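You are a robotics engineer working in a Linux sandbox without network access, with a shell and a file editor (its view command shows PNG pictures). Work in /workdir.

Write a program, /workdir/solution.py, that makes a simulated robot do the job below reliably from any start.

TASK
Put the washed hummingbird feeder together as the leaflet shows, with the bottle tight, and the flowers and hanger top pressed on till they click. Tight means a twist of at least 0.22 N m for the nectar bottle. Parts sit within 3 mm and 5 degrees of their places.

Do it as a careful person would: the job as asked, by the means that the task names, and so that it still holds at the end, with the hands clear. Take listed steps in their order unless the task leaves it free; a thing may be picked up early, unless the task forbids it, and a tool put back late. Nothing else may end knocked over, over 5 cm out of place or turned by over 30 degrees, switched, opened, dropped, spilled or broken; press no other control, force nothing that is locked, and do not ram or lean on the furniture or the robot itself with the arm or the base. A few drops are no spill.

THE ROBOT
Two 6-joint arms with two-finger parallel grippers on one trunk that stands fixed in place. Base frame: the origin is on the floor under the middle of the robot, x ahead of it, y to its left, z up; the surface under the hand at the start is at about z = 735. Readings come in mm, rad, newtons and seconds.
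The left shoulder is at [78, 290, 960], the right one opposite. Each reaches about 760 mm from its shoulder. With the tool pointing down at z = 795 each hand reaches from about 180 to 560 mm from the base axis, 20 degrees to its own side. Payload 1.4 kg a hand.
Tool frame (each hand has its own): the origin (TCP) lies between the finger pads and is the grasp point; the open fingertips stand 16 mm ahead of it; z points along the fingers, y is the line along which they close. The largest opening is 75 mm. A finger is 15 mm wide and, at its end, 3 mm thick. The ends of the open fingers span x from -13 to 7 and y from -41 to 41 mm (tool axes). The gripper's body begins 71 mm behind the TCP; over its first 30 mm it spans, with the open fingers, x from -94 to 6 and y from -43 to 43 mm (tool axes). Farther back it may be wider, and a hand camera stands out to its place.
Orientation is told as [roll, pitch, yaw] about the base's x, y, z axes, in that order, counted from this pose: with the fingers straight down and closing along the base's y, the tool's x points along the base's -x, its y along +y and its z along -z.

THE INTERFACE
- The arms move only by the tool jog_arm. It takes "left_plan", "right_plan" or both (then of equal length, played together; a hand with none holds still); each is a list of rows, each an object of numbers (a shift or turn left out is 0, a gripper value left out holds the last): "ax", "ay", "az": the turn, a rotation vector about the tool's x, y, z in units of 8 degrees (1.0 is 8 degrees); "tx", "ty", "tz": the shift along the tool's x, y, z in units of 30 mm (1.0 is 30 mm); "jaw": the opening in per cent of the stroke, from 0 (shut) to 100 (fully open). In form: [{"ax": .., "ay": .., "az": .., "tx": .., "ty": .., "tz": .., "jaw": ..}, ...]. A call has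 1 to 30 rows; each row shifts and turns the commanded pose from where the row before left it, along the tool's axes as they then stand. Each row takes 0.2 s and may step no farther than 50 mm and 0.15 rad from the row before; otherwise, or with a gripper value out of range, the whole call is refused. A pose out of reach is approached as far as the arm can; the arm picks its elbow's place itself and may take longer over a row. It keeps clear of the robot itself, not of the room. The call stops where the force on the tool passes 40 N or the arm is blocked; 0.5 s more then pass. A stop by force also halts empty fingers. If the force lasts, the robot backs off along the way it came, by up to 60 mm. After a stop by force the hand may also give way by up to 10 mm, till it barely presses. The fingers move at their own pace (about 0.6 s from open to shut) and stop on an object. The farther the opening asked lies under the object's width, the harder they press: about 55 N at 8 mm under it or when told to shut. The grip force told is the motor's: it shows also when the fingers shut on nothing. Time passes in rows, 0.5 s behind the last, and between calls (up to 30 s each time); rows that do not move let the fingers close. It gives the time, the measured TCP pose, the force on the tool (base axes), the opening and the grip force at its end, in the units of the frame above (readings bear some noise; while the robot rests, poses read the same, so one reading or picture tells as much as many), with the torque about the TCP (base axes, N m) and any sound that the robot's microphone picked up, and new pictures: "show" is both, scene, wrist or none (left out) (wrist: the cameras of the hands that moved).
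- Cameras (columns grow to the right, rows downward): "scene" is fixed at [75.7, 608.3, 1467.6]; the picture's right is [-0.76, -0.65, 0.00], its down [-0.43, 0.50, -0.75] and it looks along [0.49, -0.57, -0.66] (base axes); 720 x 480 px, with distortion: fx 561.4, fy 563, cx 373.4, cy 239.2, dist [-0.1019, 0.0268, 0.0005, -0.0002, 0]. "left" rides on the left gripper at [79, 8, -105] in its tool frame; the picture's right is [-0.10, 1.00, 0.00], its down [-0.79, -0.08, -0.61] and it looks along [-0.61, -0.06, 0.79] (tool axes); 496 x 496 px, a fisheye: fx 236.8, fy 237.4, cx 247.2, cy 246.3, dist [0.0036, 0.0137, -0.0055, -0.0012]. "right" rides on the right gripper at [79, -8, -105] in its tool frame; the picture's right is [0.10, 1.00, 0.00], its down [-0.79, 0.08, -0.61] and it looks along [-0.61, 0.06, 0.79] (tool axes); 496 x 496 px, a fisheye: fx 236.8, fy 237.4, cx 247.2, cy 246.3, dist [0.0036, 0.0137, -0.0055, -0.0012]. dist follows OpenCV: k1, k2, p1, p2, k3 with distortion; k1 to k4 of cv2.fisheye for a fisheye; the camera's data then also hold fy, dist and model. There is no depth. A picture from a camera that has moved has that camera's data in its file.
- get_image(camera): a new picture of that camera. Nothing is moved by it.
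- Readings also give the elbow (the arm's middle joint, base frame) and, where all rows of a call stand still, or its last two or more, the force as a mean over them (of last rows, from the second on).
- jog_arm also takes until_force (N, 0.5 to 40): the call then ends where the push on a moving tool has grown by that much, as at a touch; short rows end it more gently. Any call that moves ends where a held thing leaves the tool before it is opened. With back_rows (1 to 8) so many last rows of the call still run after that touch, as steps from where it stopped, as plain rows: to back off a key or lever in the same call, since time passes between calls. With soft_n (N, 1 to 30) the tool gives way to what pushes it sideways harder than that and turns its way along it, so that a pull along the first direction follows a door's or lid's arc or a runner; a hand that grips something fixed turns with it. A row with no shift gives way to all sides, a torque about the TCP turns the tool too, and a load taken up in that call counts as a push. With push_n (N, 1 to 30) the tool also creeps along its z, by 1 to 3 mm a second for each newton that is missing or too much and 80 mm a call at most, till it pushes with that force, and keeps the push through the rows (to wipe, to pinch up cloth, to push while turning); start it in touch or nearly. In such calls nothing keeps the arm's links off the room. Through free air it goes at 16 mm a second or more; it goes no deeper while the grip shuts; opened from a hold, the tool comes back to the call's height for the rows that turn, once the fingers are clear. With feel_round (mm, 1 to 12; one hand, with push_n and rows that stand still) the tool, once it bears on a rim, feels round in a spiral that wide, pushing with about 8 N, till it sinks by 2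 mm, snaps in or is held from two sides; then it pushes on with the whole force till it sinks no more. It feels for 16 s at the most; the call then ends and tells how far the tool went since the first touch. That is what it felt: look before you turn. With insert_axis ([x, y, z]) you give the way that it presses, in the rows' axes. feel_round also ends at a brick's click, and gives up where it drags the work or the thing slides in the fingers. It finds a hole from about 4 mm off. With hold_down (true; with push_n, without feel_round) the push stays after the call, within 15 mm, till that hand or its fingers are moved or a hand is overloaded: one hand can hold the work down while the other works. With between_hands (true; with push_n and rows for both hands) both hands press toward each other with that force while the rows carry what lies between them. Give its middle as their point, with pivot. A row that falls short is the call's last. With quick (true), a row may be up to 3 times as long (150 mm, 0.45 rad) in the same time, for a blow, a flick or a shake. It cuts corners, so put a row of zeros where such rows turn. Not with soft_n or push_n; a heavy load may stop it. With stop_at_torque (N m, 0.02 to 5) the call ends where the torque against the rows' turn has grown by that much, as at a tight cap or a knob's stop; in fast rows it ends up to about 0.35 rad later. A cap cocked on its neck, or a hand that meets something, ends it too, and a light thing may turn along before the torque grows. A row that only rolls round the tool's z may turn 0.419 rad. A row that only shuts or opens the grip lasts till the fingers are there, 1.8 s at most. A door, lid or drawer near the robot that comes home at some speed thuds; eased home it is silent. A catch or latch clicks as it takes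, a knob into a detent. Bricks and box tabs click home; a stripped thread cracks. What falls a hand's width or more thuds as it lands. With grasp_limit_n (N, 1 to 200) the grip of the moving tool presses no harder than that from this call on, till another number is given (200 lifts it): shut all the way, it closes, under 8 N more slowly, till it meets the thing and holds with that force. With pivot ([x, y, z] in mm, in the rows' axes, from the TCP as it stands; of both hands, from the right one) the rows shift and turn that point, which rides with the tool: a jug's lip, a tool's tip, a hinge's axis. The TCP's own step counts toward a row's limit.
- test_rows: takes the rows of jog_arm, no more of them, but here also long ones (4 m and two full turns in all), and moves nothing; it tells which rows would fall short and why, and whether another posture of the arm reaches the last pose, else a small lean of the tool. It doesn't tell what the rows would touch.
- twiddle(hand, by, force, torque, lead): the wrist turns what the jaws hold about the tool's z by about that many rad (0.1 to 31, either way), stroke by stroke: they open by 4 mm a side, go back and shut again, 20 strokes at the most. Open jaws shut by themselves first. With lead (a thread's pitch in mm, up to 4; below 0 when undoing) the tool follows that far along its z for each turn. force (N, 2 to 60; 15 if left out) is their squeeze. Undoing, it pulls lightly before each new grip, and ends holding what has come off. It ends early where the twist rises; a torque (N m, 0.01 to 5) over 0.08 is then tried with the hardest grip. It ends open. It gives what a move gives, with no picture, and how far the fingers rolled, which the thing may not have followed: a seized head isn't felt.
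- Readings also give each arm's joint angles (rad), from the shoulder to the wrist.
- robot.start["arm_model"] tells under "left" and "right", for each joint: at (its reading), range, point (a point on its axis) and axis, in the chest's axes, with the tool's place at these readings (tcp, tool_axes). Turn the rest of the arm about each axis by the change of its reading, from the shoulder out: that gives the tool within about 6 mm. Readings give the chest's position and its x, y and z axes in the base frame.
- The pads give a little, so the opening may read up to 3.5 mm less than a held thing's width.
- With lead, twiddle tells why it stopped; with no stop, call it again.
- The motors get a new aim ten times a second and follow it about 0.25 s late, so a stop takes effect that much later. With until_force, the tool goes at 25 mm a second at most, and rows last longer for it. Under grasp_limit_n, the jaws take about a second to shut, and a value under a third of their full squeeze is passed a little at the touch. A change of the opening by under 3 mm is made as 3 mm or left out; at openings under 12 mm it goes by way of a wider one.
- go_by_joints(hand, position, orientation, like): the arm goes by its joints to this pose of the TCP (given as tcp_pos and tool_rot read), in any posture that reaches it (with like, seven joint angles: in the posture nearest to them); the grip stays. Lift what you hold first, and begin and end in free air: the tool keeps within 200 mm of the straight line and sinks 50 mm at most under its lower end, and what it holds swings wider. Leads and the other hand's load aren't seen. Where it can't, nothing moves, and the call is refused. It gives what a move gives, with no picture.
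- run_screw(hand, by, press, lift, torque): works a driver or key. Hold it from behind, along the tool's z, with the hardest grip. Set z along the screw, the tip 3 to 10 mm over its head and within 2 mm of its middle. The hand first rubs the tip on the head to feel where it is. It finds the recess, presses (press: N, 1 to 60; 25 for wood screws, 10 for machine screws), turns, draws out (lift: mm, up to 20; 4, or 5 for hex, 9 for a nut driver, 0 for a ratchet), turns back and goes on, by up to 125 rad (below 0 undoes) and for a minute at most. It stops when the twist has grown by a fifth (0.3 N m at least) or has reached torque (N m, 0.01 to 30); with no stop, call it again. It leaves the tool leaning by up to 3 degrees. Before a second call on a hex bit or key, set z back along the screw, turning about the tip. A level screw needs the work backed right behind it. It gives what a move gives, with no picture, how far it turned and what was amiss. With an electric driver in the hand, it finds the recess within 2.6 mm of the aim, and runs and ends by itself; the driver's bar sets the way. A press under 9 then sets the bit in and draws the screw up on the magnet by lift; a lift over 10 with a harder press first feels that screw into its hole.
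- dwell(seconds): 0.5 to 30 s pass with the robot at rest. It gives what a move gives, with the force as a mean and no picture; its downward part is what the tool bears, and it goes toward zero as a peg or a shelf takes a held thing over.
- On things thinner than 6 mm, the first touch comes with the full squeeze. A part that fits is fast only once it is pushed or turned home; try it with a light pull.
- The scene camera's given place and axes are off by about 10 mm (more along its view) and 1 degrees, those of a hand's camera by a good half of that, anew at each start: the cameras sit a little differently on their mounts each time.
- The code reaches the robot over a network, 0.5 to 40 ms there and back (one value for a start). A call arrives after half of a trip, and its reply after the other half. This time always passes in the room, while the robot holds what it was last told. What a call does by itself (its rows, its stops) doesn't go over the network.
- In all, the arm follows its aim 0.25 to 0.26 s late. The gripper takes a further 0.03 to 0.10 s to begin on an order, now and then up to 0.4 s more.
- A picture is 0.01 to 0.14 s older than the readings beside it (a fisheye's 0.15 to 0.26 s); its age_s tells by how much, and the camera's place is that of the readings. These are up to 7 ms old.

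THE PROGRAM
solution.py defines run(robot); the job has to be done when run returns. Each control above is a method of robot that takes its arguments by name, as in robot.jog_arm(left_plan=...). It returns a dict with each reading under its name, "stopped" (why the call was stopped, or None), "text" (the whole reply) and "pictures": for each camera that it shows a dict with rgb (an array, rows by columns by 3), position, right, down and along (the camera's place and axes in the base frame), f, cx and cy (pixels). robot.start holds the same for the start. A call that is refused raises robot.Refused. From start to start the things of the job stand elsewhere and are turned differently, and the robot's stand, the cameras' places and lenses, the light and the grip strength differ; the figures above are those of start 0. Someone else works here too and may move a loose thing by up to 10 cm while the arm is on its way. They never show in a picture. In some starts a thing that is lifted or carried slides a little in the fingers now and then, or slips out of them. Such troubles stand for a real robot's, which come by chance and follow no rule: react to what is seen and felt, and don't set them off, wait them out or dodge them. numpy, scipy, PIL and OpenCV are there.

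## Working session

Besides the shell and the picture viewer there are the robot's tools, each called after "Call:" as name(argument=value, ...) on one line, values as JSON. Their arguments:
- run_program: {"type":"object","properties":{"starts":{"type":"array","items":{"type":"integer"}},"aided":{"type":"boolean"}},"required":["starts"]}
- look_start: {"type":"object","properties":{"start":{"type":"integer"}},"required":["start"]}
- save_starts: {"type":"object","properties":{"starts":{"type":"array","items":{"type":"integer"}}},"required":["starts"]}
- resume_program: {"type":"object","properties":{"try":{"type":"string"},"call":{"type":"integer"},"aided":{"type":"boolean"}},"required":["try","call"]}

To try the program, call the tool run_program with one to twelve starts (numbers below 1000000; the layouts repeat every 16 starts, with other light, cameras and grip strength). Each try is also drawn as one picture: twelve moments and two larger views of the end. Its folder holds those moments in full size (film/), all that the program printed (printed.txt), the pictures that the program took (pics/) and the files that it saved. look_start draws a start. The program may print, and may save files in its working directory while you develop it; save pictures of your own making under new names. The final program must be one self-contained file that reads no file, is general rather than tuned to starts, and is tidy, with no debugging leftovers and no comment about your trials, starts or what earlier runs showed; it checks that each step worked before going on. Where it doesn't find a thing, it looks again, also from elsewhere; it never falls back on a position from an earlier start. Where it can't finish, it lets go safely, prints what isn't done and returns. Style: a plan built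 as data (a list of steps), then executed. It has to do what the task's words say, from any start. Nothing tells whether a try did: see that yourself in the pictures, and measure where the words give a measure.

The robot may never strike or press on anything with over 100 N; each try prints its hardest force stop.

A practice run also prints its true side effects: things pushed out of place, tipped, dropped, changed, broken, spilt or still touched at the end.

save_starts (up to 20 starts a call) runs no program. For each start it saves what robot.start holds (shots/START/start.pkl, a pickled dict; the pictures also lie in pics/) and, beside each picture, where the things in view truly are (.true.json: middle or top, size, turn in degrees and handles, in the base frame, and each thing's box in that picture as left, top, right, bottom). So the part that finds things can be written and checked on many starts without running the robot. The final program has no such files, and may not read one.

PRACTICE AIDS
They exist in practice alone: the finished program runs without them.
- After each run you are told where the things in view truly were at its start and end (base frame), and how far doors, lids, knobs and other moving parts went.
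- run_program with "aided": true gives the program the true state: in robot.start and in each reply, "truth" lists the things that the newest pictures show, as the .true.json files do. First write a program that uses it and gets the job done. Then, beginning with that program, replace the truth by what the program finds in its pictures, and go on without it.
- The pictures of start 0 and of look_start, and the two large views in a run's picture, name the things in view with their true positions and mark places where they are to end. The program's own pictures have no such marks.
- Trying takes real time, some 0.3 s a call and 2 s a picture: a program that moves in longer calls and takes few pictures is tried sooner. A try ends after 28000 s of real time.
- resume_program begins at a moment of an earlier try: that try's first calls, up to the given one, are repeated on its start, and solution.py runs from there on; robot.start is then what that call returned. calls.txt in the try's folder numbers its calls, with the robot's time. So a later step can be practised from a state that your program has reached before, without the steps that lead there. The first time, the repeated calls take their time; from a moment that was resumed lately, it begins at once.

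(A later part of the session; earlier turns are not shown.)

```bash
cd /workdir; cat dev/src/a_geom.py dev/src/b_parts.py
```

```text
import itertools
from collections import namedtuple
from contextlib import suppress
from functools import lru_cache

import cv2
import numpy as np
from scipy.optimize import least_squares
from scipy.sparse.csgraph import dijkstra
from scipy.spatial import ConvexHull, KDTree
from scipy.spatial.transform import Rotation

# ---------------------------------------------------------------------------
# Frames (4 x 4 matrices, millimetres)
# ---------------------------------------------------------------------------

rad = np.radians
norm = np.linalg.norm
X, Y, Z = np.eye(3)


def frame(R=np.eye(3), p=(0, 0, 0)):
    T = np.zeros(np.broadcast_shapes(np.shape(R)[:-2], np.shape(p)[:-1]) + (4, 4))
    T[..., :3, :3], T[..., :3, 3], T[..., 3, 3] = R, p, 1
    return T


def shift(*p):
    return frame(p=p[0] if len(p) == 1 else p)


def rot(v):
    return Rotation.from_rotvec(np.array(v, float)).as_matrix()


def turn(v):
    return frame(rot(v))


def rotvec(R):
    return Rotation.from_matrix(R[..., :3, :3]).as_rotvec()


def trued(T):
    """The frame, rid of rounding errors."""
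    return frame(rot(rotvec(T)), T[:3, 3])


def inv(T):
    back = np.swapaxes(T[..., :3, :3], -1, -2)
    return frame(back, -(back @ T[..., :3, 3:])[..., 0])


def apply(T, p):
    """Points moved by one frame, or by each of several."""
    return np.asarray(p, float) @ np.swapaxes(T[..., :3, :3], -1, -2) + (T[:3, 3] if T.ndim == 2 else T[:, None, :3, 3])


def unit(v):
    return v / np.maximum(norm(v, axis=-1, keepdims=True), 1e-12)


def angle(a, b):
    return np.degrees(np.arccos(np.clip(unit(a) @ unit(b), -1, 1)))


def heading(T):
    return np.arctan2(T[1, 0] - T[0, 1], T[0, 0] + T[1, 1])


def swing(a, b):
    """The shortest rotation that takes direction a to direction b."""
    axis = np.cross(a, b)
    if norm(axis) < 1e-9:
        axis = np.cross(a, [0.6, 0.48, 0.64])
    return rot(unit(axis) * rad(angle(a, b)))


def nudge(T, d):
    """T shifted by d[:3] and turned about its own origin by d[3:]."""
    return frame(rot(d[3:]) @ T[:3, :3], T[:3, 3] + d[:3])


def gap(A, B):
    """The nudge that takes A to B."""
    return np.concatenate([B[..., :3, 3] - A[..., :3, 3], rotvec(B @ inv(A))], -1)


def spread(mm, deg, R=None):
    """Covariance of a nudge, from its deviations along and about the axes R."""
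    s = np.r_[np.broadcast_to(mm, 3), rad(np.broadcast_to(deg, 3))]
    B = np.kron(np.eye(2), np.eye(3) if R is None else R[:3, :3])
    return B @ np.diag(s ** 2) @ B.T


# ---------------------------------------------------------------------------
# Shapes: unions of convex solids, with the edges that show in a picture
# ---------------------------------------------------------------------------

WHITE, GREEN, YELLOW, RED, BLACK, CLEAR = range(6)


def ring(r, z, n=24, phase=0.0, at=(0, 0)):
    a = phase + np.arange(n) * 2 * np.pi / n
    return np.c_[at[0] + r * np.cos(a), at[1] + r * np.sin(a), np.full(n, z)]


def lathe(profile, n=24, phase=0.0, at=(0, 0)):
    return np.vstack([ring(r, z, n, phase, at) for r, z in profile])


def box(xs, ys, zs):
    return np.array(list(itertools.product(xs, ys, zs)), float)


def around(n, corners):
    return [apply(turn(Z * 2 * np.pi * k / n), corners) for k in range(n)]


class Solid:
    """A convex body: the hull of its corners."""

    def __init__(self, corners):
        self.corners = corners
        self.hull = ConvexHull(corners)
        _, first = np.unique(self.hull.equations.round(4) + 0.0, axis=0, return_index=True)
        self.planes = self.hull.equations[first]
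        self.middle = (corners.min(0) + corners.max(0)) / 2
        self.radius = norm(corners - self.middle, axis=1).max()

    def distance(self, p):
        """How far points lie outside (a lower bound); negative inside."""
        return (p @ self.planes[:, :3].T + self.planes[:, 3]).max(-1)

    def crossed(self, eye, p, grow):
        """Whether the sight lines from eye to the points pass through the body."""
        at_eye = self.planes[:, :3] @ eye + self.planes[:, 3] - grow
        rate = (p - eye) @ self.planes[:, :3].T
        t = -at_eye / np.where(abs(rate) < 1e-9, 1e-9, rate)
        entry = np.where(rate < 0, t, 0).max(1)
        return entry < np.minimum(np.where(rate >= 0, t, 1).min(1), 1)

    def edges(self):
        """(end, end, normal, normal) for each edge between two faces."""
        hull = self.hull
        for f, (corners, others) in enumerate(zip(hull.simplices, hull.neighbors)):
            for k, g in enumerate(others):
                n1, n2 = hull.equations[f, :3], hull.equations[g, :3]
                if f < g and n1 @ n2 < 0.9998:
                    yield *self.corners[np.delete(corners, k)], n1, n2


EDGE = np.dtype([("p", float, 3), ("along", float, 3), ("n1", float, 3), ("n2", float, 3),
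                 ("colour", int), ("sharp", bool), ("hole", bool)])


class Shape:
    """Solids as (corners, colour); holes as (outline, normal of the face that they open on)."""

    def __init__(self, solids, holes=(), step=2.0, seam=0.01):
        self.solids = [Solid(corners) for corners, _ in solids]
        self.colours = [colour for _, colour in solids]
        rows = []
        for solid, colour in zip(self.solids, self.colours):
            for a, b, n1, n2 in solid.edges():
                rows += [(p, unit(b - a), n1, n2, colour, n1 @ n2 < 0.6 and colour != BLACK, False) for p in self.dots(a, b, step)]
        edges = np.array(rows, EDGE)
        free = np.ones(len(edges), bool)
        for solid in self.solids:
            for n in (edges["n1"], edges["n2"]):
                free &= solid.distance(edges["p"] + 0.2 * n) > seam
        rows = []
        for outline, n in holes:
            for a, b in zip(outline, np.roll(outline, 1, 0)):
                outward = unit((a + b) / 2 - outline.mean(0))
                rows += [(p, unit(b - a), n, -outward, WHITE, True, True) for p in self.dots(a, b, step)]
        self.edges = np.concatenate([edges[free], np.array(rows, EDGE)])
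        self.corners = np.vstack([s.corners for s in self.solids])
        self.middle = (self.corners.min(0) + self.corners.max(0)) / 2
        self.radius = norm(self.corners - self.middle, axis=1).max()

    @staticmethod
    def dots(a, b, step):
        n = max(1, int(norm(b - a) / step))
        return [a + (b - a) * (k + 0.5) / n for k in range(n)]

    @classmethod
    def joined(cls, placed):
        """One shape out of (shape, pose) pairs."""
        whole = cls.__new__(cls)
        whole.solids = [Solid(apply(pose, solid.corners)) for shape, pose in placed for solid in shape.solids]
        whole.colours = [colour for shape, _ in placed for colour in shape.colours]
        whole.edges = np.concatenate([shape.edges for shape, _ in placed])
        poses = np.concatenate([[pose] * len(shape.edges) for shape, pose in placed])
        for field in ("p", "along", "n1", "n2"):
            whole.edges[field] = np.einsum("nij,nj->ni", poses[:, :3, :3], whole.edges[field])
        whole.edges["p"] += poses[:, :3, 3]
        return whole

    def hides(self, eye, p, grow=-0.15):
        """Which points the shape hides from the eye (all in the shape's frame)."""
        hidden = np.zeros(len(p), bool)
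        rays = unit(p - eye)
        for solid, colour in zip(self.solids, self.colours):
            to = solid.middle - eye
            near = np.flatnonzero(~hidden & (to @ to - (rays @ to) ** 2 < (solid.radius + grow + 1) ** 2))
            if len(near) and colour != CLEAR:
                hidden[near] = solid.crossed(eye, p[near], grow)
        return hidden

    def distance(self, p):
        return np.min([s.distance(p) for s in self.solids], axis=0)


from devlog import log, trace, sketch, keep, keep_view, checkpoint, S  # dev
from a_geom import *  # dev
# The parts. Each has its origin at the middle of its underside, with z up as it is assembled.

HEX = 1 / np.cos(np.pi / 6)
PEG_RADIUS, PIN_RADIUS = 80.0, 47.0
THREAD, PITCH = 9.0, 3.0  # the bottle runs down so far, so far a turn


def make_dish():
    inner, outer = 61.8, 65.1
    wall = np.array([[r, s * r * np.tan(np.pi / 6), z] for r in (inner, outer) for s in (-1, 1) for z in (0, 25.1)])
    solids = [lathe([(inner * HEX, 0), (inner * HEX, 3)], 6, np.pi / 6), lathe([(10.9, 3), (10.9, 51.5), (9.9, 52.5)])]
    solids += around(6, wall) + around(6, box((outer, 90), (-7.9, 7.9), (0, 3.1)))
    solids += around(6, box((PEG_RADIUS - 2.8, PEG_RADIUS + 2.8), (-2.8, 2.8), (3.1, 19.2)))
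    return Shape([(s, WHITE) for s in solids], step=2.5)


def make_cover():
    plate = lathe([(68.8 * HEX, 0), (68.8 * HEX, 9.2), (67.8 * HEX, 10.1)], 6, np.pi / 6)
    studs = [lathe([(18.9, 10.1), (18.9, 22)], 32), *around(6, lathe([(4, 10.1), (4, 17.2), (3.2, 18)], 16, at=(PIN_RADIUS, 0)))]
    feet = [ring(18.9, 10.1, 32), *around(6, ring(4, 10.1, 12, at=(PIN_RADIUS, 0)))]
    return Shape([(plate, RED)] + [(s, WHITE) for s in studs], [(h, Z) for h in (ring(11.8, 22), *feet)], step=2.5)


def make_perch():
    bar = apply(shift(29.1, 0, 3.1) @ turn(X * np.pi / 2), lathe([(2.6, -18.7), (3.4, -17.9), (3.4, 17.9), (2.6, 18.7)], 16))
    solids = [box((-7.95, 7.95), (-7.95, 7.95), (0, 15)), box((7.95, 29.1), (-2.9, 2.9), (0.1, 5)), bar]
    holes = [(ring(3.65 * 2 ** 0.5, z, 4, np.pi / 4), n) for z, n in ((15, Z), (0, -Z))]
    return Shape([(s, GREEN) for s in solids], holes, step=1.2)


def make_flower():
    solids = [lathe([(8.7, 0), (8.7, 11.9)])] + around(5, lathe([(8.22, 11.9), (8.22, 16.4)], 36, at=(5.92, 0)))
    return Shape([(s, YELLOW) for s in solids], [(ring(4.4, 0), -Z), (ring(4.4, 16.4), Z)], step=1.2)


def make_bottle():
    solids = [(lathe([(21.2, 0), (21.2, 15.3)], 32), RED), (lathe([(5.1, 122), (5.1, 132.8), (4.1, 133.8)], 16), RED),
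              (lathe([(16, 15.3), (28, 40.5), (28, 111), (20, 122)], 32), CLEAR)]
    return Shape(solids, [(ring(12, 0), -Z)])


def make_hanger():
    hoop = [apply(shift(0, 0, 30.4) @ turn(Y * k * np.pi / 8) @ shift(10, 0, 0), ring(2.4, 0, 12)) for k in range(17)]
    solids = [lathe([(28, 0), (28, 8.4), (17.6, 15.3), (5, 20.9)], 40)] + [np.vstack(pair) for pair in zip(hoop, hoop[1:])]
    return Shape([(s, RED) for s in solids], step=1.5, seam=0.12)


SHAPES = {"dish": make_dish(), "cover": make_cover(), "perch": make_perch(),
          "flower": make_flower(), "bottle": make_bottle(), "hanger": make_hanger()}
ROUND = ("flower", "hanger", "bottle")
FOLD = {"dish": 6, "cover": 6, "perch": 1, "flower": 24, "bottle": 24, "hanger": 24}  # like positions in a full turn


def aligned(kind, pose, like):
    """The pose, turned about its axis to the like position that is nearest to another."""
    spin, step = heading(inv(pose) @ like), 2 * np.pi / FOLD[kind]
    return pose @ turn(Z * (spin if kind in ROUND else step * round(spin / step)))


# Where each part goes: the part that carries it, how many seats there are, where the first lies,
# how high above its seat the part stands if it misses its peg, and whether it clicks home.
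Joint = namedtuple("Joint", "base count at ledge clicks")
JOINTS = {
    "perch": Joint("dish", 6, (PEG_RADIUS, 0, 3.1), 16.1, False),
    "cover": Joint("dish", 1, (0, 0, 19), 27.5, False),
    "flower": Joint("cover", 6, (PIN_RADIUS, 0, 10.1), 7.9, True),
    "bottle": Joint("dish", 1, (0, 0, 41), 11.5, False),
    "hanger": Joint("bottle", 1, (0, 0, 122), 11.8, True),
}
```

```bash
cd /workdir; cat dev/src/c_vision.py dev/src/d_arm.py
```

```text
from a_geom import *  # dev
# ---------------------------------------------------------------------------
# Pictures, and fitting a shape's edges to them
# ---------------------------------------------------------------------------

# Rows: brightness, and mixes of r, g, b that stand out on green, yellow and red plastic.
CHANNELS = np.array([[0.3, 0.5, 0.2], [-1, 1, 0], [-0.5, 1, -0.5], [1, -1, 0]], np.float32)

EDGE_NOISE = 0.7  # px; neighbouring edge points err together

Fit = namedtuple("Fit", "pose cov score count")


def camera_pose(picture):
    return trued(frame(np.array([picture["right"], picture["down"], picture["along"]]).T, picture["position"]))


class View:
    """A picture and the pose of its camera (x right, y down, z ahead)."""

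    def __init__(self, picture, pose, white=(180, 180, 180)):
        self.rgb = np.asarray(picture["rgb"])
        self.balance(white)
        self.pose = pose
        self.focal = np.array([picture["f"], picture.get("fy", picture["f"])])
        self.centre = np.array([picture["cx"], picture["cy"]])
        self.dist = np.array(picture["dist"], float)
        self.fisheye = picture["model"] == "fisheye"
        self.screens = []  # (shape, pose, margin) of what stands in the way
        linear = 180 * (self.rgb / np.float32(180)) ** 2.2  # blur leaves edges in their place only in linear light
        smooth = cv2.GaussianBlur(linear, (0, 0), 0.6) @ CHANNELS.T
        self.slopes = [cv2.Scharr(smooth, cv2.CV_32F, *d) / 32 for d in ((1, 0), (0, 1))]
        self.light = 2.2 * cv2.GaussianBlur(smooth[..., 0], (0, 0), 1.5) + 8

    def balance(self, white):
        self.hsv = cv2.cvtColor((self.rgb / white).astype(np.float32), cv2.COLOR_RGB2HSV)

    def project(self, p):
        q = apply(inv(self.pose), p)
        r = np.maximum(norm(q[..., :2], axis=-1, keepdims=True), 1e-9)
        k = self.dist
        if self.fisheye:
            a = np.minimum(np.arctan2(r, q[..., 2:]), 1.5)
            bent = a * np.polyval([k[3], k[2], k[1], k[0], 1], a * a)
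        else:
            a = np.minimum(r / np.maximum(q[..., 2:], 1e-6), 1.5)
            bent = a * np.polyval([k[4], k[1], k[0], 1], a * a)
        return q[..., :2] / r * bent * self.focal + self.centre

    def rays(self, uv):
        uv = np.asarray(uv, float).reshape(-1, 1, 2)
        K = np.array([[self.focal[0], 0, self.centre[0]], [0, self.focal[1], self.centre[1]], [0, 0, 1]])
        flat = (cv2.fisheye.undistortPoints if self.fisheye else cv2.undistortPoints)(uv, K, self.dist)
        return unit(np.c_[flat[:, 0], np.ones(len(uv))]) @ self.pose[:3, :3].T

    def on_level(self, uv, z):
        """Where the sight lines through pixels meet the height z."""
        rays, eye = self.rays(uv), self.pose[:3, 3]
        return eye + rays * (z - eye[2]) / np.minimum(rays[:, 2:], -1e-3)

    def inside(self, uv):
        height, width = self.rgb.shape[:2]
        ok = (uv > 3).all(-1) & (uv[..., 0] < width - 4) & (uv[..., 1] < height - 4)
        return ok & (norm(uv - self.centre, axis=-1) < 258) if self.fisheye else ok

    def sees(self, p):
        ok = self.inside(self.project(p))
        for shape, pose, margin in self.screens:
            back = inv(pose)
            ok[ok] = ~shape.hides(apply(back, self.pose[:3, 3]), apply(back, p[ok]), margin)
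        return ok

    def sample(self, image, uv):
        uv = uv.astype(np.float32)
        return cv2.remap(image, uv[..., 0], uv[..., 1], cv2.INTER_LINEAR, borderMode=cv2.BORDER_REPLICATE)


class Outline:
    """The edge points of a shape that a view shows, and how they move with the shape."""

    def __init__(self, view, shape, pose, most=400):
        eye = apply(inv(pose), view.pose[:3, 3])
        e = shape.edges
        sight = unit(eye - e["p"])
        c1, c2 = (sight * e["n1"]).sum(1), (sight * e["n2"]).sum(1)
        rim = (c1 > 0) != (c2 > 0)
        crease = e["sharp"] & (np.minimum(c1, c2) > 0.12)
        index = np.flatnonzero(np.where(e["hole"], c1 > 0.2, rim | crease))
        index = index[view.sees(apply(pose, e["p"][index]))]
        index = index[~shape.hides(eye, e["p"][index])]
        self.count = len(index)
        if len(index) > most:
            index = index[np.linspace(0, len(index) - 1, most).astype(int)]
        e, c1, c2, rim = e[index], c1[index], c2[index], rim[index]
        self.view, self.index, self.edges, self.rim = view, index, e, rim & ~e["hole"]
        # "face" is the visible (else the upper) face; the picture normal points off it.
        up1, up2 = e["n1"] @ pose[2, :3], e["n2"] @ pose[2, :3]
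        first = (e["hole"] | np.where(rim, c1 > 0, up1 > up2))[:, None]
        face, other = np.where(first, e["n1"], e["n2"]), np.where(first, e["n2"], e["n1"])
        off = unit(other - face * (other * face).sum(1, keepdims=True))
        outward = np.where(self.rim[:, None], face + other, off) @ pose[:3, :3].T
        self.lit = e["hole"] | (e["sharp"] & (e["colour"] == WHITE) & (face @ pose[2, :3] > 0.8))
        p = apply(pose, e["p"])
        self.uv = view.project(p)
        slope = np.stack([view.project(p + 0.01 * d) - self.uv for d in np.eye(3)], -1) / 0.01
        self.along = unit(np.einsum("nij,nj->ni", slope, e["along"] @ pose[:3, :3].T))
        self.normal = self.along[:, ::-1] * [1, -1]
        self.normal *= np.where(np.einsum("ni,nij,nj->n", self.normal, slope, outward) < 0, -1, 1)[:, None]
        pull = np.einsum("ni,nij->nj", self.normal, slope)
        self.J = np.c_[pull, np.cross(p - pose[:3, 3], pull)]

    def peaks(self, offsets):
        """Where along its normal the picture looks like each edge, and how much."""
        view, colour = self.view, self.edges["colour"]
        uv = self.uv[:, None] + offsets[None, :, None] * self.normal[:, None]
        gx, gy = (sum(view.sample(g, uv + d * self.along[:, None]) for d in (-1, 0, 1)) / 3 for g in view.slopes)
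        across = gx * self.normal[:, :1, None] + gy * self.normal[:, 1:, None]
        lengthwise = gx * self.along[:, :1, None] + gy * self.along[:, 1:, None]
        bright = across[..., 0]
        bright = np.where(self.lit[:, None], -bright, abs(bright))
        bright = np.where((colour == BLACK)[:, None] & self.rim[:, None], across[..., 0], bright)
        bright = np.maximum(bright - 0.5 * abs(lengthwise[..., 0]), 0)
        rows, tinted = np.arange(len(colour)), np.isin(colour, (GREEN, YELLOW, RED))
        channel = np.where(tinted, colour, 0)
        tint = -across[rows, :, channel] - 0.5 * abs(lengthwise[rows, :, channel])
        mixed = np.maximum(tint + 0.4 * bright, 0)
        strength = np.where((tinted & self.rim)[:, None], mixed, np.where(tinted[:, None], 0.7, 1) * bright)
        a, b, c = strength[:, :-2], strength[:, 1:-1], strength[:, 2:]
        peak = (b > a) & (b >= c)
        place = offsets[1:-1] + (offsets[1] - offsets[0]) * 0.5 * (a - c) / np.minimum(a - 2 * b + c, -1e-9) * peak
        b = b / view.sample(view.light, uv[:, 1:-1])
        return place, peak * b ** 2 / (b ** 2 + 0.02 ** 2) * (b / (b + 0.05) + 0.6) / 1.4


def fit_shape(views, shape, pose, cov, start=None, search=True):
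    """The pose near (pose, cov) at which the shape's edges best match the views."""
    prior, weight = pose, np.linalg.inv(cov)
    pose = prior if start is None else start
    rng = np.random.default_rng(0)
    stages = ([2.5, 0.9] if search else []) + [None, None, None]
    for blur, stage in zip((2.0, 1.2, 1.5, 0.8, 0.6)[-len(stages):], stages):
        outlines = [o for o in (Outline(v, shape, pose) for v in views) if len(o.uv)]
        if sum(len(o.uv) for o in outlines) < 12:
            return Fit(prior, cov, 0.0, 0)
        J = np.vstack([o.J for o in outlines])
        sigma = np.sqrt(np.einsum("ni,ij,nj->n", J, cov, J))
        reach = np.ceil(np.clip(stage * np.percentile(sigma, 80), 4, 32)) if stage else 4
        offsets = np.arange(-reach, reach + 0.1, 0.5)
        place, mass = map(np.vstack, zip(*(o.peaks(offsets) for o in outlines)))
        away = gap(prior, pose)
        if stage:
            step = vote(J, mass, offsets[1:-1], cov * (stage / 2.5) ** 2, weight, away, blur, rng)
        else:
            step = np.zeros(6)
            for _ in range(4):
                miss = place - (J @ step)[:, None]
                like = mass * np.exp(-0.5 * (miss / blur) ** 2)
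                best = like.argmax(1)[:, None]
                w, target = (np.take_along_axis(a, best, 1)[:, 0] for a in (like, place))
                info = (J.T * w) @ J / EDGE_NOISE ** 2 + weight
                step = np.linalg.solve(info, (J.T * w) @ target / EDGE_NOISE ** 2 - weight @ away)
        pose = nudge(pose, step)
    return Fit(pose, np.linalg.inv(info), float(w.mean()), sum(o.count for o in outlines))


def best_fit(views, shape, pose, cov, tries):
    """The best of several fits, begun at the pose and at random places round it."""
    steps = np.random.default_rng(0).multivariate_normal(np.zeros(6), cov, tries, method="eigh")
    steps[0] = 0
    fits = [fit_shape(views, shape, pose, cov, search=False)] + [fit_shape(views, shape, pose, cov, nudge(pose, step)) for step in steps]
    return max(fits, key=lambda fit: fit.score)


def vote(J, mass, offsets, cov, weight, away, blur, rng, tries=1500):
    """Random search for the nudge that lays most edge points on picture edges."""
    keep = np.linspace(0, len(J) - 1, min(len(J), 200)).astype(int)
    J, mass = J[keep].astype(np.float32), mass[keep]
    middle, rows = np.zeros(6), np.arange(len(J))
    for width in (2.0 * blur, 1.5 * blur, 1.2 * blur, blur, 0.8 * blur):
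        field = np.zeros(mass.shape, np.float32)
        for k in range(-int(5 * width), int(5 * width) + 1):
            lo, hi = max(k, 0), mass.shape[1] + min(k, 0)
            if hi > lo:
                field[:, lo:hi] = np.maximum(field[:, lo:hi], mass[:, lo - k:hi - k] * np.exp(-0.125 * (k / width) ** 2))
        field[:, [0, -1]] = 0
        steps = np.vstack([middle, rng.multivariate_normal(middle, cov, tries, method="eigh")])
        cells = np.clip(np.rint((steps.astype(np.float32) @ J.T - offsets[0]) * 2), 0, len(offsets) - 1).astype(int)
        total = steps + away
        score = field[rows, cells].mean(1) - 0.004 * ((total @ weight) * total).sum(1)
        best = steps[np.argsort(-score)[:30]]
        middle = best[0]
        cov = (best - middle).T @ (best - middle) / len(best) * 0.7 + cov * 0.03
    return middle

from c_vision import *  # dev
# ---------------------------------------------------------------------------
# The arms
# ---------------------------------------------------------------------------

AXES = (2, 1, 1, 1, 0, 2)
LINKS = np.array([[20.4, 0, 0], [0, 0, 264], [-59.9, 0, 245], [0.4, 0, 74.5], [0, 0, 0], [44, 0, 165.7]])
MASSES = np.array([0, 1.47, 0.98, 0.47, 0.4, 0.7])
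FOREARM, STRAIGHT = norm(LINKS[2]), np.arctan2(59.9, 245)
LOWEST = np.array([-2.5, -1.53, STRAIGHT + 0.1, -1.53, -1.53, -2.05])
HIGHEST = np.array([2.5, 2.05, 3.05, 1.53, 1.53, 2.05])
DOWN = np.diag([-1.0, 1, -1])
STIFFNESS = np.array([80, 80, 80, 10, 10, 10]) * 1000.0  # N mm a radian
WIDEST = 75.0

# What the robot keeps its hands from, counted from a shoulder with y outward: the beam that carries the arms, and
# upright posts (x, y, top, radius) for the arm's own foot and the other arm at home. The hand counts as balls.
BEAM = np.array([105, 130, -100])
POSTS = np.array([[0, 0, 0, 65], [0, -600, 400, 65], [170, -740, 400, 70]])
BALLS = np.array([[84, 0, -115, 25], [-38, 0, -65, 75], [-40, 0, -175, 42], [-55, 0, -235, 25], [-17, 0, -15, 47]])

# What parts the true arm from its readings: joint offsets, the joints' give per N m, a shift of the shoulder.
USUAL_FLAWS = np.r_[np.zeros(6), rad([0, 0.06, 0.01, 0.4, 0.5, 2.0]), np.zeros(3)]
FLAW_SPREAD = np.r_[rad([2, 1.5, 1.5, 4, 4, 4]), rad([0.01, 0.02, 0.03, 0.15, 0.5, 0.5]), 15, 15, 15]


def about(axis, a):
    """Rotations about a coordinate axis by an array of angles."""
    i, j = (axis + 1) % 3, (axis + 2) % 3
    R = np.zeros(np.shape(a) + (3, 3))
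    R[..., axis, axis] = 1
    R[..., i, i] = R[..., j, j] = np.cos(a)
    R[..., j, i], R[..., i, j] = np.sin(a), -np.sin(a)
    return R


def chain(q):
    """The tool's pose from the shoulder, and a point and the direction of each joint's axis."""
    R, p, points, axes = np.eye(3), np.zeros(q.shape[:-1] + (3,)), [], []
    for k, axis in enumerate(AXES):
        R = R @ about(axis, q[..., k])
        points.append(p)
        axes.append(R[..., axis])
        p = p + R @ LINKS[k]
    return frame(R, p), points, axes


def forward(q):
    return chain(q)[0]


def weight(q):
    """The torque of the arm's weight on each joint."""
    tool, points, axes = chain(q)
    middles = [(a + b) / 2 for a, b in zip(points, points[1:])] + [(tool @ [-30, 0, -90, 1])[..., :3]]
    levers = [sum(MASSES[m] * (middles[m] - points[k]) for m in range(k, 6)) for k in range(6)]
    return np.stack([(np.cross(r, -0.00981 * Z) * a).sum(-1) for r, a in zip(levers, axes)], -1)


def inverse(T):
    """Joint angles for tool poses; the elbow comes out straight where they are out of reach."""
    wrist = T[..., :3, 3] - T[..., :3, :3] @ LINKS[5]
    yaw = np.arctan2(wrist[..., 1], wrist[..., 0])
    M = about(2, -yaw) @ T[..., :3, :3]
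    pitch = np.arctan2(M[..., 0, 2], M[..., 2, 2]) % (2 * np.pi)
    w = (about(2, -yaw) @ wrist[..., None])[..., 0] - about(1, pitch) @ LINKS[3] - LINKS[0]
    upper = LINKS[1, 2]
    bend = np.arccos(np.clip(((w * w).sum(-1) - upper ** 2 - FOREARM ** 2) / (2 * upper * FOREARM), -1, 1))
    lift = np.arctan2(w[..., 0], w[..., 2]) - np.arctan2(FOREARM * np.sin(bend), upper + FOREARM * np.cos(bend))
    return np.stack([yaw, lift, bend + STRAIGHT, pitch - lift - bend - STRAIGHT,
                     -np.arcsin(np.clip(M[..., 1, 2], -1, 1)), np.arctan2(M[..., 1, 0], M[..., 1, 1])], -1)


def upright(azimuth, lean, roll=0.0):
    """A tool orientation: fingers leaning from straight down toward an azimuth, rolled about themselves."""
    return about(2, azimuth) @ about(1, -lean) @ DOWN @ about(2, roll)


# The hand in the tool's frame. Finger sections: z, back face x, thickness.
FINGER = [(16, -4.3, 2.5), (6, -16.1, 4.3), (-5, -25.5, 5.7), (-20, -37.6, 10.3), (-36, -50.5, 17), (-52, -67.3, 23.2)]
TIP = 16.0


@lru_cache(None)
def make_hand(width):
    cuts = [box((back, 6 + 0.02 * (TIP - z)), (width / 2 + 0.04 * (TIP - z), width / 2 + thick), (z,)) for z, back, thick in FINGER]
    solids = [np.vstack(pair) * [1, s, 1] for pair in zip(cuts, cuts[1:]) for s in (1, -1)]
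    half = max(43, width / 2 + 24)
    hand = Shape([(s, BLACK) for s in solids + [box((-94, 7), (-half, half), (-100, -62))]], step=1.0, seam=0.15)
    hand.edges = hand.edges[hand.edges["p"][:, 2] > -45]
    return hand


class Mishap(Exception):
    """Something did not go as it should; the step is taken up again from what is then seen."""


class Arm:
    """One arm: its readings, where its hand truly is, and its moves. Poses are the true tool's."""

    def __init__(self, robot, name):
        self.robot, self.name = robot, name
        self.side = 1 if name == "left" else -1
        self.root = np.add(robot.start["chest position"], (60, 300 * self.side, 0))
        self.flaws = USUAL_FLAWS
        self.rounds = []  # the sightings from which the flaws were reckoned
        self.white = np.full(3, 180.0)  # the colour of the grey mat in this hand's camera
        self.held = self.in_hand = None  # the part in the fingers, and its pose in the tool's frame
        self.clicks = 0  # how many it has heard
        self.read(robot.start)
        self.aim, self.adrift = self.q, True  # the joint angles last commanded, and whether they are in doubt
        self.mount = inv(shift(self.root) @ forward(self.q)) @ camera_pose(robot.start["pictures"][name])

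    def read(self, reply):
        R = Rotation.from_euler("xyz", reply[self.name + "_tool_rot"]).as_matrix() @ DOWN
        self.q = inverse(frame(R, reply[self.name + "_tcp_pos"] - self.root))
        self.width = reply[self.name + "_width"]
        self.force, self.moment = np.array(reply[self.name + "_ft_force"]), np.array(reply[self.name + "_moment"])
        self.clicks += "snap" in str(reply.get("heard"))

    def tool(self, q, flaws=None):
        flaws = self.flaws if flaws is None else flaws
        return shift(self.root + flaws[12:]) @ forward(q + flaws[:6] + flaws[6:12] * weight(q))

    def joints(self, T):
        """The readings at which the tool truly has these poses; past a limit where it cannot."""
        true = inverse(shift(-self.root - self.flaws[12:]) @ T)
        q = true - self.flaws[:6] - self.flaws[6:12] * weight(true)
        q[..., 2] = np.where(true[..., 2] < LOWEST[2], STRAIGHT, q[..., 2])
        return q

    def leeway(self, q):
        """How far joint angles stay from their nearest limit (rad); 150 mm of room to the robot's body count as 1."""
        p = apply(forward(q), BALLS[:, :3]) * (1, self.side, 1)
        rooms = [norm(np.maximum(p - BEAM, 0), axis=-1)]
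        rooms += [norm(np.maximum(p - (x, y, top), (-1e4, -1e4, 0)), axis=-1) - radius for x, y, top, radius in POSTS]
        return np.minimum(np.minimum(q - LOWEST, HIGHEST - q).min(-1), (np.min(rooms, 0) - BALLS[:, 3]).min(-1) / 150)

    @property
    def pose(self):
        return self.tool(self.q)

    def jog(self, rows, **options):
        try:
            reply = self.robot.jog_arm(**{self.name + "_plan": rows}, **options)
        except self.robot.Refused as why:
            raise Mishap(f"a move was refused ({why})") from why
        self.read(reply)
        trace(self, rows, options, reply)  # dev
        why = reply["stopped"] or next((key for key in reply if "out of reach" in key), None)
        if why:
            self.aim, self.adrift = self.q, True
            raise Mishap(f"the {self.name} arm stopped ({why})")
        return reply

    def anchor(self):
        """Makes the commanded pose, which a stop leaves only roughly known, certain again."""
        T = shift(self.root) @ forward(self.aim)
        with suppress(self.robot.Refused):
            self.read(self.robot.go_by_joints(hand=self.name, position=T[:3, 3].tolist(),
                                              orientation=Rotation.from_matrix(T[:3, :3] @ DOWN).as_euler("xyz").tolist()))
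            self.adrift = False

    def command(self, aims):
        """Commands joint angles, one row each, or more where they lie far apart."""
        aims = np.clip(aims, LOWEST - 0.03, HIGHEST + 0.03)
        aims = np.vstack([sweep(a, b, 36) for a, b in zip([self.aim, *aims], aims)] + [np.zeros((0, 6))])
        for first in range(0, len(aims), 30):
            some = aims[first:first + 30]
            poses = forward(np.vstack([self.aim, some]))
            self.jog([row(step) for step in inv(poses[:-1]) @ poses[1:]])
            self.aim = some[-1]

    def follow(self, path):
        """Moves through joint angles, the command staying as far ahead of the readings as it is."""
        self.command(path + self.aim - self.q)

    def travel(self, path):
        """Moves through joint angles, the command's lead fading on the way."""
        self.command(path + np.linspace(self.aim - self.q, 0, len(path) + 1)[1:])

    def glide(self, goal, pace=10.0):
        """Moves in a straight line, pace millimetres a row."""
        path = self.joints(line(self.pose, goal, pace))
        if self.leeway(path).min() < -0.03:
            raise Mishap("a place is out of reach")
        self.follow(path)

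    def settle(self, goal, within=0.9, tries=6):
        """Corrects for the joints' friction until the tool rests at the goal."""
        for _ in range(tries):
            miss = gap(self.pose, goal)
            if norm(miss * [1, 1, 1, 30, 30, 30]) < within:
                break
            self.glide(nudge(self.pose, 0.8 * miss))

    def lead(self, force, point):
        """How far the command must lead the joints for a point of the tool to press with a force."""
        motion = gap(self.pose, self.tool(self.q + 1e-5 * np.eye(6))) / 1e-5
        return motion @ np.r_[force, np.cross(point - self.pose[:3, 3], force)] / STIFFNESS

    def twist(self, point):
        """The torque on the tool about the vertical through a point (N m)."""
        return self.moment[2] + np.cross(self.pose[:3, 3] - point, self.force)[2] / 1000

    def jaws(self, width):
        self.jog([{"jaw": float(np.clip(100 * width / WIDEST, 0, 100))}, {}, {}])

    def look(self):
        picture = self.jog([{}, {}], show="wrist")["pictures"][self.name]
        view = View(picture, self.pose @ self.mount, self.white)
        view.screens.append((make_hand(round(self.width)), self.pose, 1.0))
        keep_view(self, picture, view)  # dev
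        return view


def row(step):
    turned, shifted = np.degrees(rotvec(step)) / 8, step[:3, 3] / 30
    return dict(zip(("ax", "ay", "az", "tx", "ty", "tz"), map(float, (*turned, *shifted))))


def line(start, goal, pace):
    whole = gap(start, goal)
    n = int(max(norm(whole[:3]) / pace, norm(whole[3:]) / (0.006 * pace))) + 1
    return np.array([nudge(start, whole * k / n) for k in range(1, n + 1)])


def sweep(a, b, pace=30.0):
    """Joint angles from a to b, in steps of at most pace millimetres and with no joint much faster."""
    for n in itertools.count(int(abs(b - a).max() / (0.0036 * pace)) + 1):
        path = np.linspace(a, b, n + 1)
        T = forward(path)
        steps = inv(T[:-1]) @ T[1:]
        if norm(steps[:, :3, 3], axis=1).max() < pace and norm(rotvec(steps), axis=1).max() < 0.004 * pace:
            return path[1:]
```

```bash
cd /workdir; cat dev/src/e_world.py dev/src/g_find.py
```

```text
from d_arm import *  # dev
from b_parts import *  # dev
# ---------------------------------------------------------------------------
# What is on the table, and the room that it leaves for the hands
# ---------------------------------------------------------------------------

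TABLE_TOP, MAT_TOP = 735.0, 747.0
UNSEEN = 895.0  # nothing on the table is higher than this
MAT_HALF = np.array([165.0, 355.0])
LEAFLET = Shape([(np.vstack([box((168, 300), (-208, 208), (-12,)), box((275, 300), (-208, 208), (310,))]), WHITE)], step=100)


def skin(corners, spacing):
    """Points along the edges and face diagonals of a convex body."""
    pairs = {tuple(sorted(pair)) for face in ConvexHull(corners).simplices for pair in itertools.combinations(face, 2)}
    points = np.vstack([corners, *(Shape.dots(corners[a], corners[b], spacing) for a, b in pairs)])
    return points[np.unique(np.floor(points / (0.6 * spacing)), axis=0, return_index=True)[1]]


@lru_cache(None)
def hand_skin(width):
    fingers = make_hand(width).solids[:-1]
    body = box((-94, 9), (-48, 48), (-100, -62))
    camera = box((64, 94), (-22, 22), (-127, -96))
    boom = box((0, 70), (-12, 12), (-135, -115))
    wrist = lathe([(36, -110), (36, -250)], 6, at=(-44, 0))
    points = [s.corners for s in fingers] + [skin(s.corners, 5 + 1.5 * k) for k, s in enumerate(fingers)]
    points += [body, camera, skin(body, 24), skin(camera, 16), skin(boom, 30), skin(wrist, 45)]
    return np.unique(np.vstack(points).round(2), axis=0)


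@lru_cache(None)
def part_skin(kind):
    return np.vstack([skin(s.corners, 5) for s in SHAPES[kind].solids])


class Part:
    """A part, where it was last seen, and how well."""

    def __init__(self, kind, pose, merit=0.0):
        self.kind, self.pose, self.merit = kind, pose, merit
        self.seen = pose  # as the camera has it, which may be a little over or under the ground
        self.failures = 0  # how often it was not picked up from where it lies

    @property
    def shape(self):
        return SHAPES[self.kind]

    @property
    def middle(self):
        return apply(self.pose, self.shape.middle)

    @property
    def tilt(self):
        return angle(self.pose[:3, 2], Z)


class World:
    """The arms, the table, the mat (a frame at the middle of its top), the leaflet behind it, and the parts."""

    def __init__(self, arms):
        self.arms = arms
        self.floor = UNSEEN  # the hands stay above this
        self.mat = self.site = shift(570, 0, MAT_TOP)  # the site is where the feeder is put together
        self.dish = Part("dish", self.site)
        self.parts = [self.dish]
        self.mounted = {}  # (kind, number) of a seat: the part on it
        self.surveyed = self.tight = False
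        self.missed = self.site[:3, 3]  # where a part was last missed
        self.shake = 0.0  # grows with each mishap, so that the next try goes another way
        self.rng = np.random.default_rng(0)

    @property
    def feeder(self):
        return [self.dish, *self.mounted.values()]

    def loose(self, kind=None):
        return [part for part in self.parts if part not in self.feeder and kind in (None, part.kind)]

    def base(self, kind):
        """The part that carries those of this kind."""
        return self.mounted.get((JOINTS[kind].base, 0), self.dish)

    def seat(self, kind, number):
        return self.base(kind).pose @ turn(Z * number * np.pi / 3) @ shift(JOINTS[kind].at)

    def free_seats(self, kind):
        return [number for number in range(JOINTS[kind].count) if (kind, number) not in self.mounted]

    def put(self, part, pose):
        """Notes a new pose; the feeder's parts move together."""
        move = pose @ inv(part.pose)
        for each in self.carried(part):
            each.pose = trued(move @ each.pose)

    def carried(self, part):
        """What moves with a part."""
        return self.feeder if part in self.feeder else [part]

    def forget(self, part):
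        if part in self.loose():
            self.parts.remove(part)
            self.missed = part.middle

    def off_mat(self, p):
        """How far points lie beside the mat; negative over it."""
        return (abs(apply(inv(self.mat), p)[..., :2]) - MAT_HALF).max(-1)

    def ground(self, p):
        return np.where(self.off_mat(p) < 0, MAT_TOP, TABLE_TOP)

    def stretch(self, p):
        """How far out from the nearer shoulder points lie."""
        return np.min([norm((p - arm.root - arm.flaws[12:])[..., :2], axis=-1) for arm in self.arms], axis=0)

    def room(self, poses, points, ignore=(), most=25.0):
        """The least distance from the points, carried to each pose, to anything."""
        p = apply(poses, points)
        room = np.minimum(p[..., 2] - self.floor, np.maximum(self.off_mat(p) - 1, p[..., 2] - MAT_TOP)).clip(max=most)
        lowest, highest = p.min((0, 1)) - most, p.max((0, 1)) + most
        for shape, pose in [(LEAFLET, self.mat)] + [(part.shape, part.pose) for part in self.parts if part not in ignore]:
            corners = apply(pose, shape.corners)
            low, high = corners.min(0), corners.max(0)
            if (low < highest).all() and (high > lowest).all():
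                near = np.nonzero((p[..., 2] < high[2] + most) & (p[..., 0] > low[0] - most))
                inside = ((p[near] > low - most) & (p[near] < high + most)).all(1)
                near = tuple(index[inside] for index in near)
                room[near] = np.minimum(room[near], shape.distance(apply(inv(pose), p[near])))
        return room.min(-1)
from e_world import *  # dev
# ---------------------------------------------------------------------------
# Finding the mat and the coloured parts
# ---------------------------------------------------------------------------

# How many there are, their colour, the tilts at which they rest on flat ground, the most they lean, and their marks:
# the middle of a piece that shows as a patch of colour, and how thick that may be from its middle to its edge.
Looks = namedtuple("Looks", "count colour rests leans marks")
LOOKS = {
    "perch": Looks(6, GREEN, (0,), 180, {7.5: (4, 13)}),
    "flower": Looks(6, YELLOW, (0, 65, 180), 180, {11: (4, 18)}),
    "cover": Looks(1, RED, (0,), 35, {7: (18, 90)}),
    "hanger": Looks(1, RED, (0,), 125, {8: (8, 33)}),
    "bottle": Looks(1, RED, (0, 90), 110, {7.5: (6, 26), 128: (2.5, 7)}),
}
SIGHT = 430.0  # parts farther from the camera than this are not judged


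def tints(view):
    """The pixels of each plastic's colour. Yellow in the shade has nearly the hue of the wood, but is stronger."""
    h, s, v = cv2.split(view.hsv)
    return {GREEN: (75 < h) & (h < 175) & (s > 0.17) & (v > 0.06),
            YELLOW: (25 < h) & (h < 68) & (s > 0.2) & (v > 0.2) & ((h + 18 * s - 4 * v > 45) | (h > 42) & (v > 0.8)),
            RED: ((h - 335) % 360 < 37) & (s > 0.16) & (v > 0.25)}


def find_mat(views, dish):
    """The rectangle that holds most grey and least wood in the views, seen from above."""
    step, cells = 3.0, np.arange(-200, 201)
    points = apply(shift(dish[:3, 3]), np.stack(np.meshgrid(cells * step, cells * step, [0], indexing="ij"), -1).reshape(-1, 3))
    votes = np.zeros((2, len(points)))
    for view in views:
        h, s, v = view.sample(view.hsv, view.project(points).reshape(len(cells), -1, 2)).reshape(-1, 3).T
        weight = view.sees(points) / norm(points - view.pose[:3, 3], axis=1) ** 6
        votes += weight * np.array([(s < 0.25) & (v > 0.3), (s > 0.25) & (abs(h - 30) < 10)])
    grey = ((votes[0] - votes[1]) / (votes.sum(0) + 700.0 ** -6)).reshape(len(cells), -1)
    found = []
    for yaw in np.arange(-15, 15.1, 0.25):
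        level = cv2.warpAffine(grey, cv2.getRotationMatrix2D((200, 200), -yaw, 1), grey.shape)
        held = cv2.blur(level, tuple(int(n) for n in MAT_HALF[::-1] // step * 2 + 1))
        at = cells[list(np.unravel_index(held.argmax(), held.shape))] * step
        found.append((held.max(), shift(dish[:3, 3]) @ turn(Z * rad(yaw)) @ shift(*at, 0)))
    return max(found, key=lambda pair: pair[0])[1]


def screen(view, world, *sought):
    """Lets everything known, but for the parts sought, stand in the way of the view."""
    view.screens[1:] = [(LEAFLET, world.mat, 0)] + [(p.shape, p.pose, 0.5) for p in world.parts if p not in sought]


def paint(view, shape, pose, margin=0):
    """The pixels that a shape's opaque solids cover."""
    mask = np.zeros(view.rgb.shape[:2], np.uint8)
    for solid, colour in zip(shape.solids, shape.colours):
        if colour != CLEAR:
            outline = cv2.convexHull(np.rint(view.project(apply(pose, solid.corners)) * 8).astype(np.int32))
            cv2.fillConvexPoly(mask, outline, 1, shift=3)
    return cv2.dilate(mask, np.ones((2 * margin + 1,) * 2, np.uint8)) > 0


@lru_cache(None)
def grains(kind):
    """Points that fill a part's coloured surface, and the size of a cell that they fill."""
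    shape = SHAPES[kind]
    cell = shape.radius / 11
    p = shape.middle + np.mgrid[-15:16, -15:16, -15:16].reshape(3, -1).T * cell * 0.75
    depth = np.min([s.distance(p) for s, colour in zip(shape.solids, shape.colours) if colour != CLEAR], axis=0)
    return p[(depth < -0.1 * cell) & (depth > -cell)], cell


def overlap(view, gain, kind, poses, place):
    """For each pose of a part near the place, the sum of gain under its silhouette, and the silhouette's area."""
    points, cell = grains(kind)
    pitch = cell * view.focal[0] / norm(place - view.pose[:3, 3])
    corner, size = view.project(place) - 32 * pitch, 64
    coarse = view.sample(cv2.GaussianBlur(gain, (0, 0), 0.3 * pitch), corner + pitch * np.mgrid[:size, :size].transpose(2, 1, 0))
    cells = np.clip(np.rint((view.project(apply(poses, points)) - corner) / pitch), 0, size - 1).astype(int)
    covered = np.zeros((len(poses), size * size), np.float32)
    np.put_along_axis(covered, cells[..., 1] * size + cells[..., 0], 1, 1)
    return covered @ coarse.ravel() * pitch ** 2, covered.sum(1) * pitch ** 2


@lru_cache(None)
def families(kind):
    """Sets of orientations: whether they rest flat, how many of unlike axis are worth a try, and the orientations."""
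    looks, spin = LOOKS[kind], about(2, rad(np.arange(0, 360, 5)))
    sets = [(True, 3 if 0 < tilt < 180 else 1, spin @ about(0, rad(tilt))) for tilt in looks.rests]
    propped = spin[::6, None] @ about(0, rad(min(22, looks.leans / 3))) @ spin[::12 if kind in ROUND else 3]
    others = Rotation.random(400, 0).as_matrix()
    others = others[np.degrees(np.arccos(others[:, 2, 2])) < looks.leans]
    return sets + [(False, 2, propped.reshape(-1, 3, 3))] * (kind != "bottle") + [(False, 4, others)] * (kind != "cover")


def guesses(view, gain, kind, mark, pixel, ground):
    """(pose, whether it rests flat) for the ways in which a part whose mark shows at the pixel fills the gain."""
    rng, shape = np.random.default_rng(0), SHAPES[kind]
    for rests, count, R in families(kind):
        T = frame(R, view.on_level([pixel], ground - apply(frame(R), shape.corners - mark * Z)[..., 2:].min(1)))
        scores = overlap(view, gain, kind, T @ shift(-mark * Z), T[0, :3, 3])[0]
        for _ in range(count):
            best = T[scores.argmax()]
            scores[R[:, :, 2] @ best[:3, 2] > np.cos(rad(25 if count == 2 else 45))] = -np.inf
            for deg in (10, 5, 2.5):
                moves = rng.normal(size=(40, 6)) * np.r_[[deg * min(shape.radius / 50, 1.2)] * 2, 0, [rad(deg) * (not rests)] * 2, rad(deg)]
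                moves[0] = 0
                near = frame(rot(moves[:, 3:]) @ best[:3, :3], best[:3, 3] + moves[:, :3])
                best = near[overlap(view, gain, kind, near @ shift(-mark * Z), best[:3, 3])[0].argmax()]
            yield best @ shift(-mark * Z), rests


def oddness(kind, pose):
    """How much it speaks against a pose that it is far from those in which the part rests."""
    off = min(abs(angle(pose[:3, 2], Z) - tilt) for tilt in LOOKS[kind].rests)
    return np.interp(off, (2, 6, 30, 60, 100, 130), (0, 0.1, 0.15, 0.4, 0.4, 0.6))


def identify(view, world, kind, mark, pixel, gain, known=None):
    """The part of this kind that best explains the colour at a pixel, or None."""
    shape, eye = SHAPES[kind], view.pose[:3, 3]
    place = view.on_level([pixel], MAT_TOP + 8)[0]

    def judge(pose, rests, tries):
        cov = spread((3, 3, 6), 0, swing(Z, unit(apply(pose, shape.middle) - eye))) + spread(0, (0, 0, 20 * (kind in ROUND)), pose)
        fit = best_fit([view], shape, pose, cov + spread(0, (0.7, 0.7, 5) if rests else 250 / (shape.radius + 10)), tries)
        total, area = overlap(view, gain, kind, fit.pose[None], apply(fit.pose, shape.middle))
        return fit, (fit.score - 0.25) * fit.count, total[0], area[0], rests

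    def ranked(found):
        edges, colour = (max(1, *(f[k] for f in found)) for k in (1, 2))
        return sorted(found, key=lambda f: oddness(kind, f[0].pose) - f[1] / edges - f[0].score - 1.5 * f[2] / colour)

    found = [judge(*guess, 1) for guess in guesses(view, gain, kind, mark, pixel, world.ground(place))]
    found = ranked(found + [judge(known.pose, known.tilt < 2, 4)] if known else found)
    again = [(f[0].pose, f[4]) for f in found[:3]]
    if angle(found[0][0].pose[:3, 2], Z) > 110:  # seen along its hole, it looks much the same either way up
        again.append((found[0][0].pose @ shift(mark * Z) @ turn(X * np.pi) @ shift(-mark * Z), False))
    found = ranked(found + [judge(*guess, 4) for guess in again])
    fit, _, total, area, _ = found[0]
    S["found"] = found  # dev
    log("    guess", kind, place, [(round(angle(f[0].pose[:3, 2], Z)), int(100 * f[0].score), round(f[1]), round(f[2])) for f in found[:6]], total / area, fit.count)  # dev
    if fit.score > 0.35 and total > 0.1 * area:
        return Part(kind, fit.pose, fit.score + 0.2 * total / area - norm(place - eye) / 600 - oddness(kind, fit.pose) / 3)


def bedded(world, part, eye):
    """The part's pose, slid along the line of sight until it rests on what is under it."""
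    slides = np.arange(-14, 14.1, 0.5)
    poses = shift(slides[:, None] * unit(part.middle - eye)) @ part.pose
    room = world.room(poses, part_skin(part.kind), [part], most=8)
    return poses[np.argmin(abs(room) + 0.05 * abs(slides))]


def take_stock(world, view, held=None, recheck=()):
    """Brings the loose parts in the view up to date: forgets those that are gone, adds those that are new."""
    eye = view.pose[:3, 3]
    pixels = np.indices(view.rgb.shape[:2]).transpose(1, 2, 0)[..., ::-1]
    blocked = paint(view, *view.screens[0][:2], 3) | ~view.inside(pixels)
    masks = tints(view)
    for part in world.loose():
        screen(view, world, part)
        distance = norm(part.middle - eye)
        if part not in (held, *recheck) and distance < SIGHT and view.sees(apply(part.pose, grains(part.kind)[0])).mean() > 0.7:
            near = cv2.dilate(masks[LOOKS[part.kind].colour].astype(np.uint8), np.ones((int(3000 / distance) + 1,) * 2))
            if near[paint(view, part.shape, part.pose) & ~blocked].mean() < 0.4:
                log("  gone", part.kind, part.middle)  # dev
                world.forget(part)
    for colour, mask in masks.items():
        kinds = [kind for kind, looks in LOOKS.items() if looks.colour == colour]
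        free = cv2.morphologyEx(mask.astype(np.uint8), cv2.MORPH_CLOSE, np.ones((3, 3), np.uint8))
        free = cv2.drawContours(free, cv2.findContours(free, cv2.RETR_EXTERNAL, cv2.CHAIN_APPROX_NONE)[0], -1, 1, -1) > 0
        unknown = blocked.copy()
        for part in world.parts:
            if part not in recheck and part.kind in kinds and (eye - part.middle) @ view.pose[:3, 2] < 0:
                unknown |= paint(view, part.shape, part.pose, 5)
        free &= ~unknown
        if not free.any():
            continue
        # A patch is worth a closer look only where a part on the table could show.
        places = view.on_level(pixels[free], MAT_TOP + 25 * (colour == RED))
        screen(view, world, *world.loose())
        likely = free.copy()
        likely[free] = (abs(apply(inv(world.mat), places)[:, :2] + (40, 0)) < (330, 560)).all(1) & (norm(places - eye, axis=1) < SIGHT)
        likely[likely] = view.sees(places[likely[free]])
        others = np.any([m for c, m in masks.items() if c != colour], axis=0)
        for _ in range(10):
            depth = cv2.distanceTransform(free.astype(np.uint8), cv2.DIST_L2, 5) * likely
            pixel = np.unravel_index(cv2.GaussianBlur(depth, (0, 0), 1.5).argmax(), depth.shape)[::-1]
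            thick = depth[pixel[::-1]]
            if thick < 2.8:
                break
            place = view.on_level([pixel], MAT_TOP + 12)
            gain = np.where(free, 1, np.where(unknown | others, -0.1, -1)).astype(np.float32)
            size = thick * norm(place - eye) / view.focal[0]
            screen(view, world, *recheck)
            parts = []
            for kind in kinds:
                known = [p for p in recheck if p.kind == kind and norm(p.middle - place) < p.shape.radius + 25]
                parts += [identify(view, world, kind, mark, pixel, gain, *known[:1])
                          for mark, (least, most) in LOOKS[kind].marks.items() if least < size < most]
            if part := max(filter(None, parts), key=lambda p: p.merit, default=None):
                unknown |= paint(view, part.shape, part.pose, 3)
                note(world, part, eye)
            free &= ~unknown
            likely &= norm(pixels - pixel, axis=-1) > 1.5 * thick + 2


def note(world, seen, eye):
    """Files a sighting under the part that it must be; the better sighting counts."""
    same = sorted(world.loose(seen.kind), key=lambda p: norm(p.middle - seen.middle))
    if same and norm(same[0].middle - seen.middle) < 0.9 * seen.shape.radius:
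        part = same[0]
    elif sum(p.kind == seen.kind for p in world.parts) < LOOKS[seen.kind].count:
        part = Part(seen.kind, seen.pose, -np.inf)
        world.parts.append(part)
    elif same:
        part = min(same, key=lambda p: p.merit)
    else:
        return
    log("  seen", seen.kind, seen.middle, seen.tilt, seen.merit, "was", part.merit)  # dev
    if seen.merit > part.merit:
        part.pose, part.seen, part.merit = seen.pose, seen.pose, seen.merit
        part.pose = bedded(world, part, eye)
```

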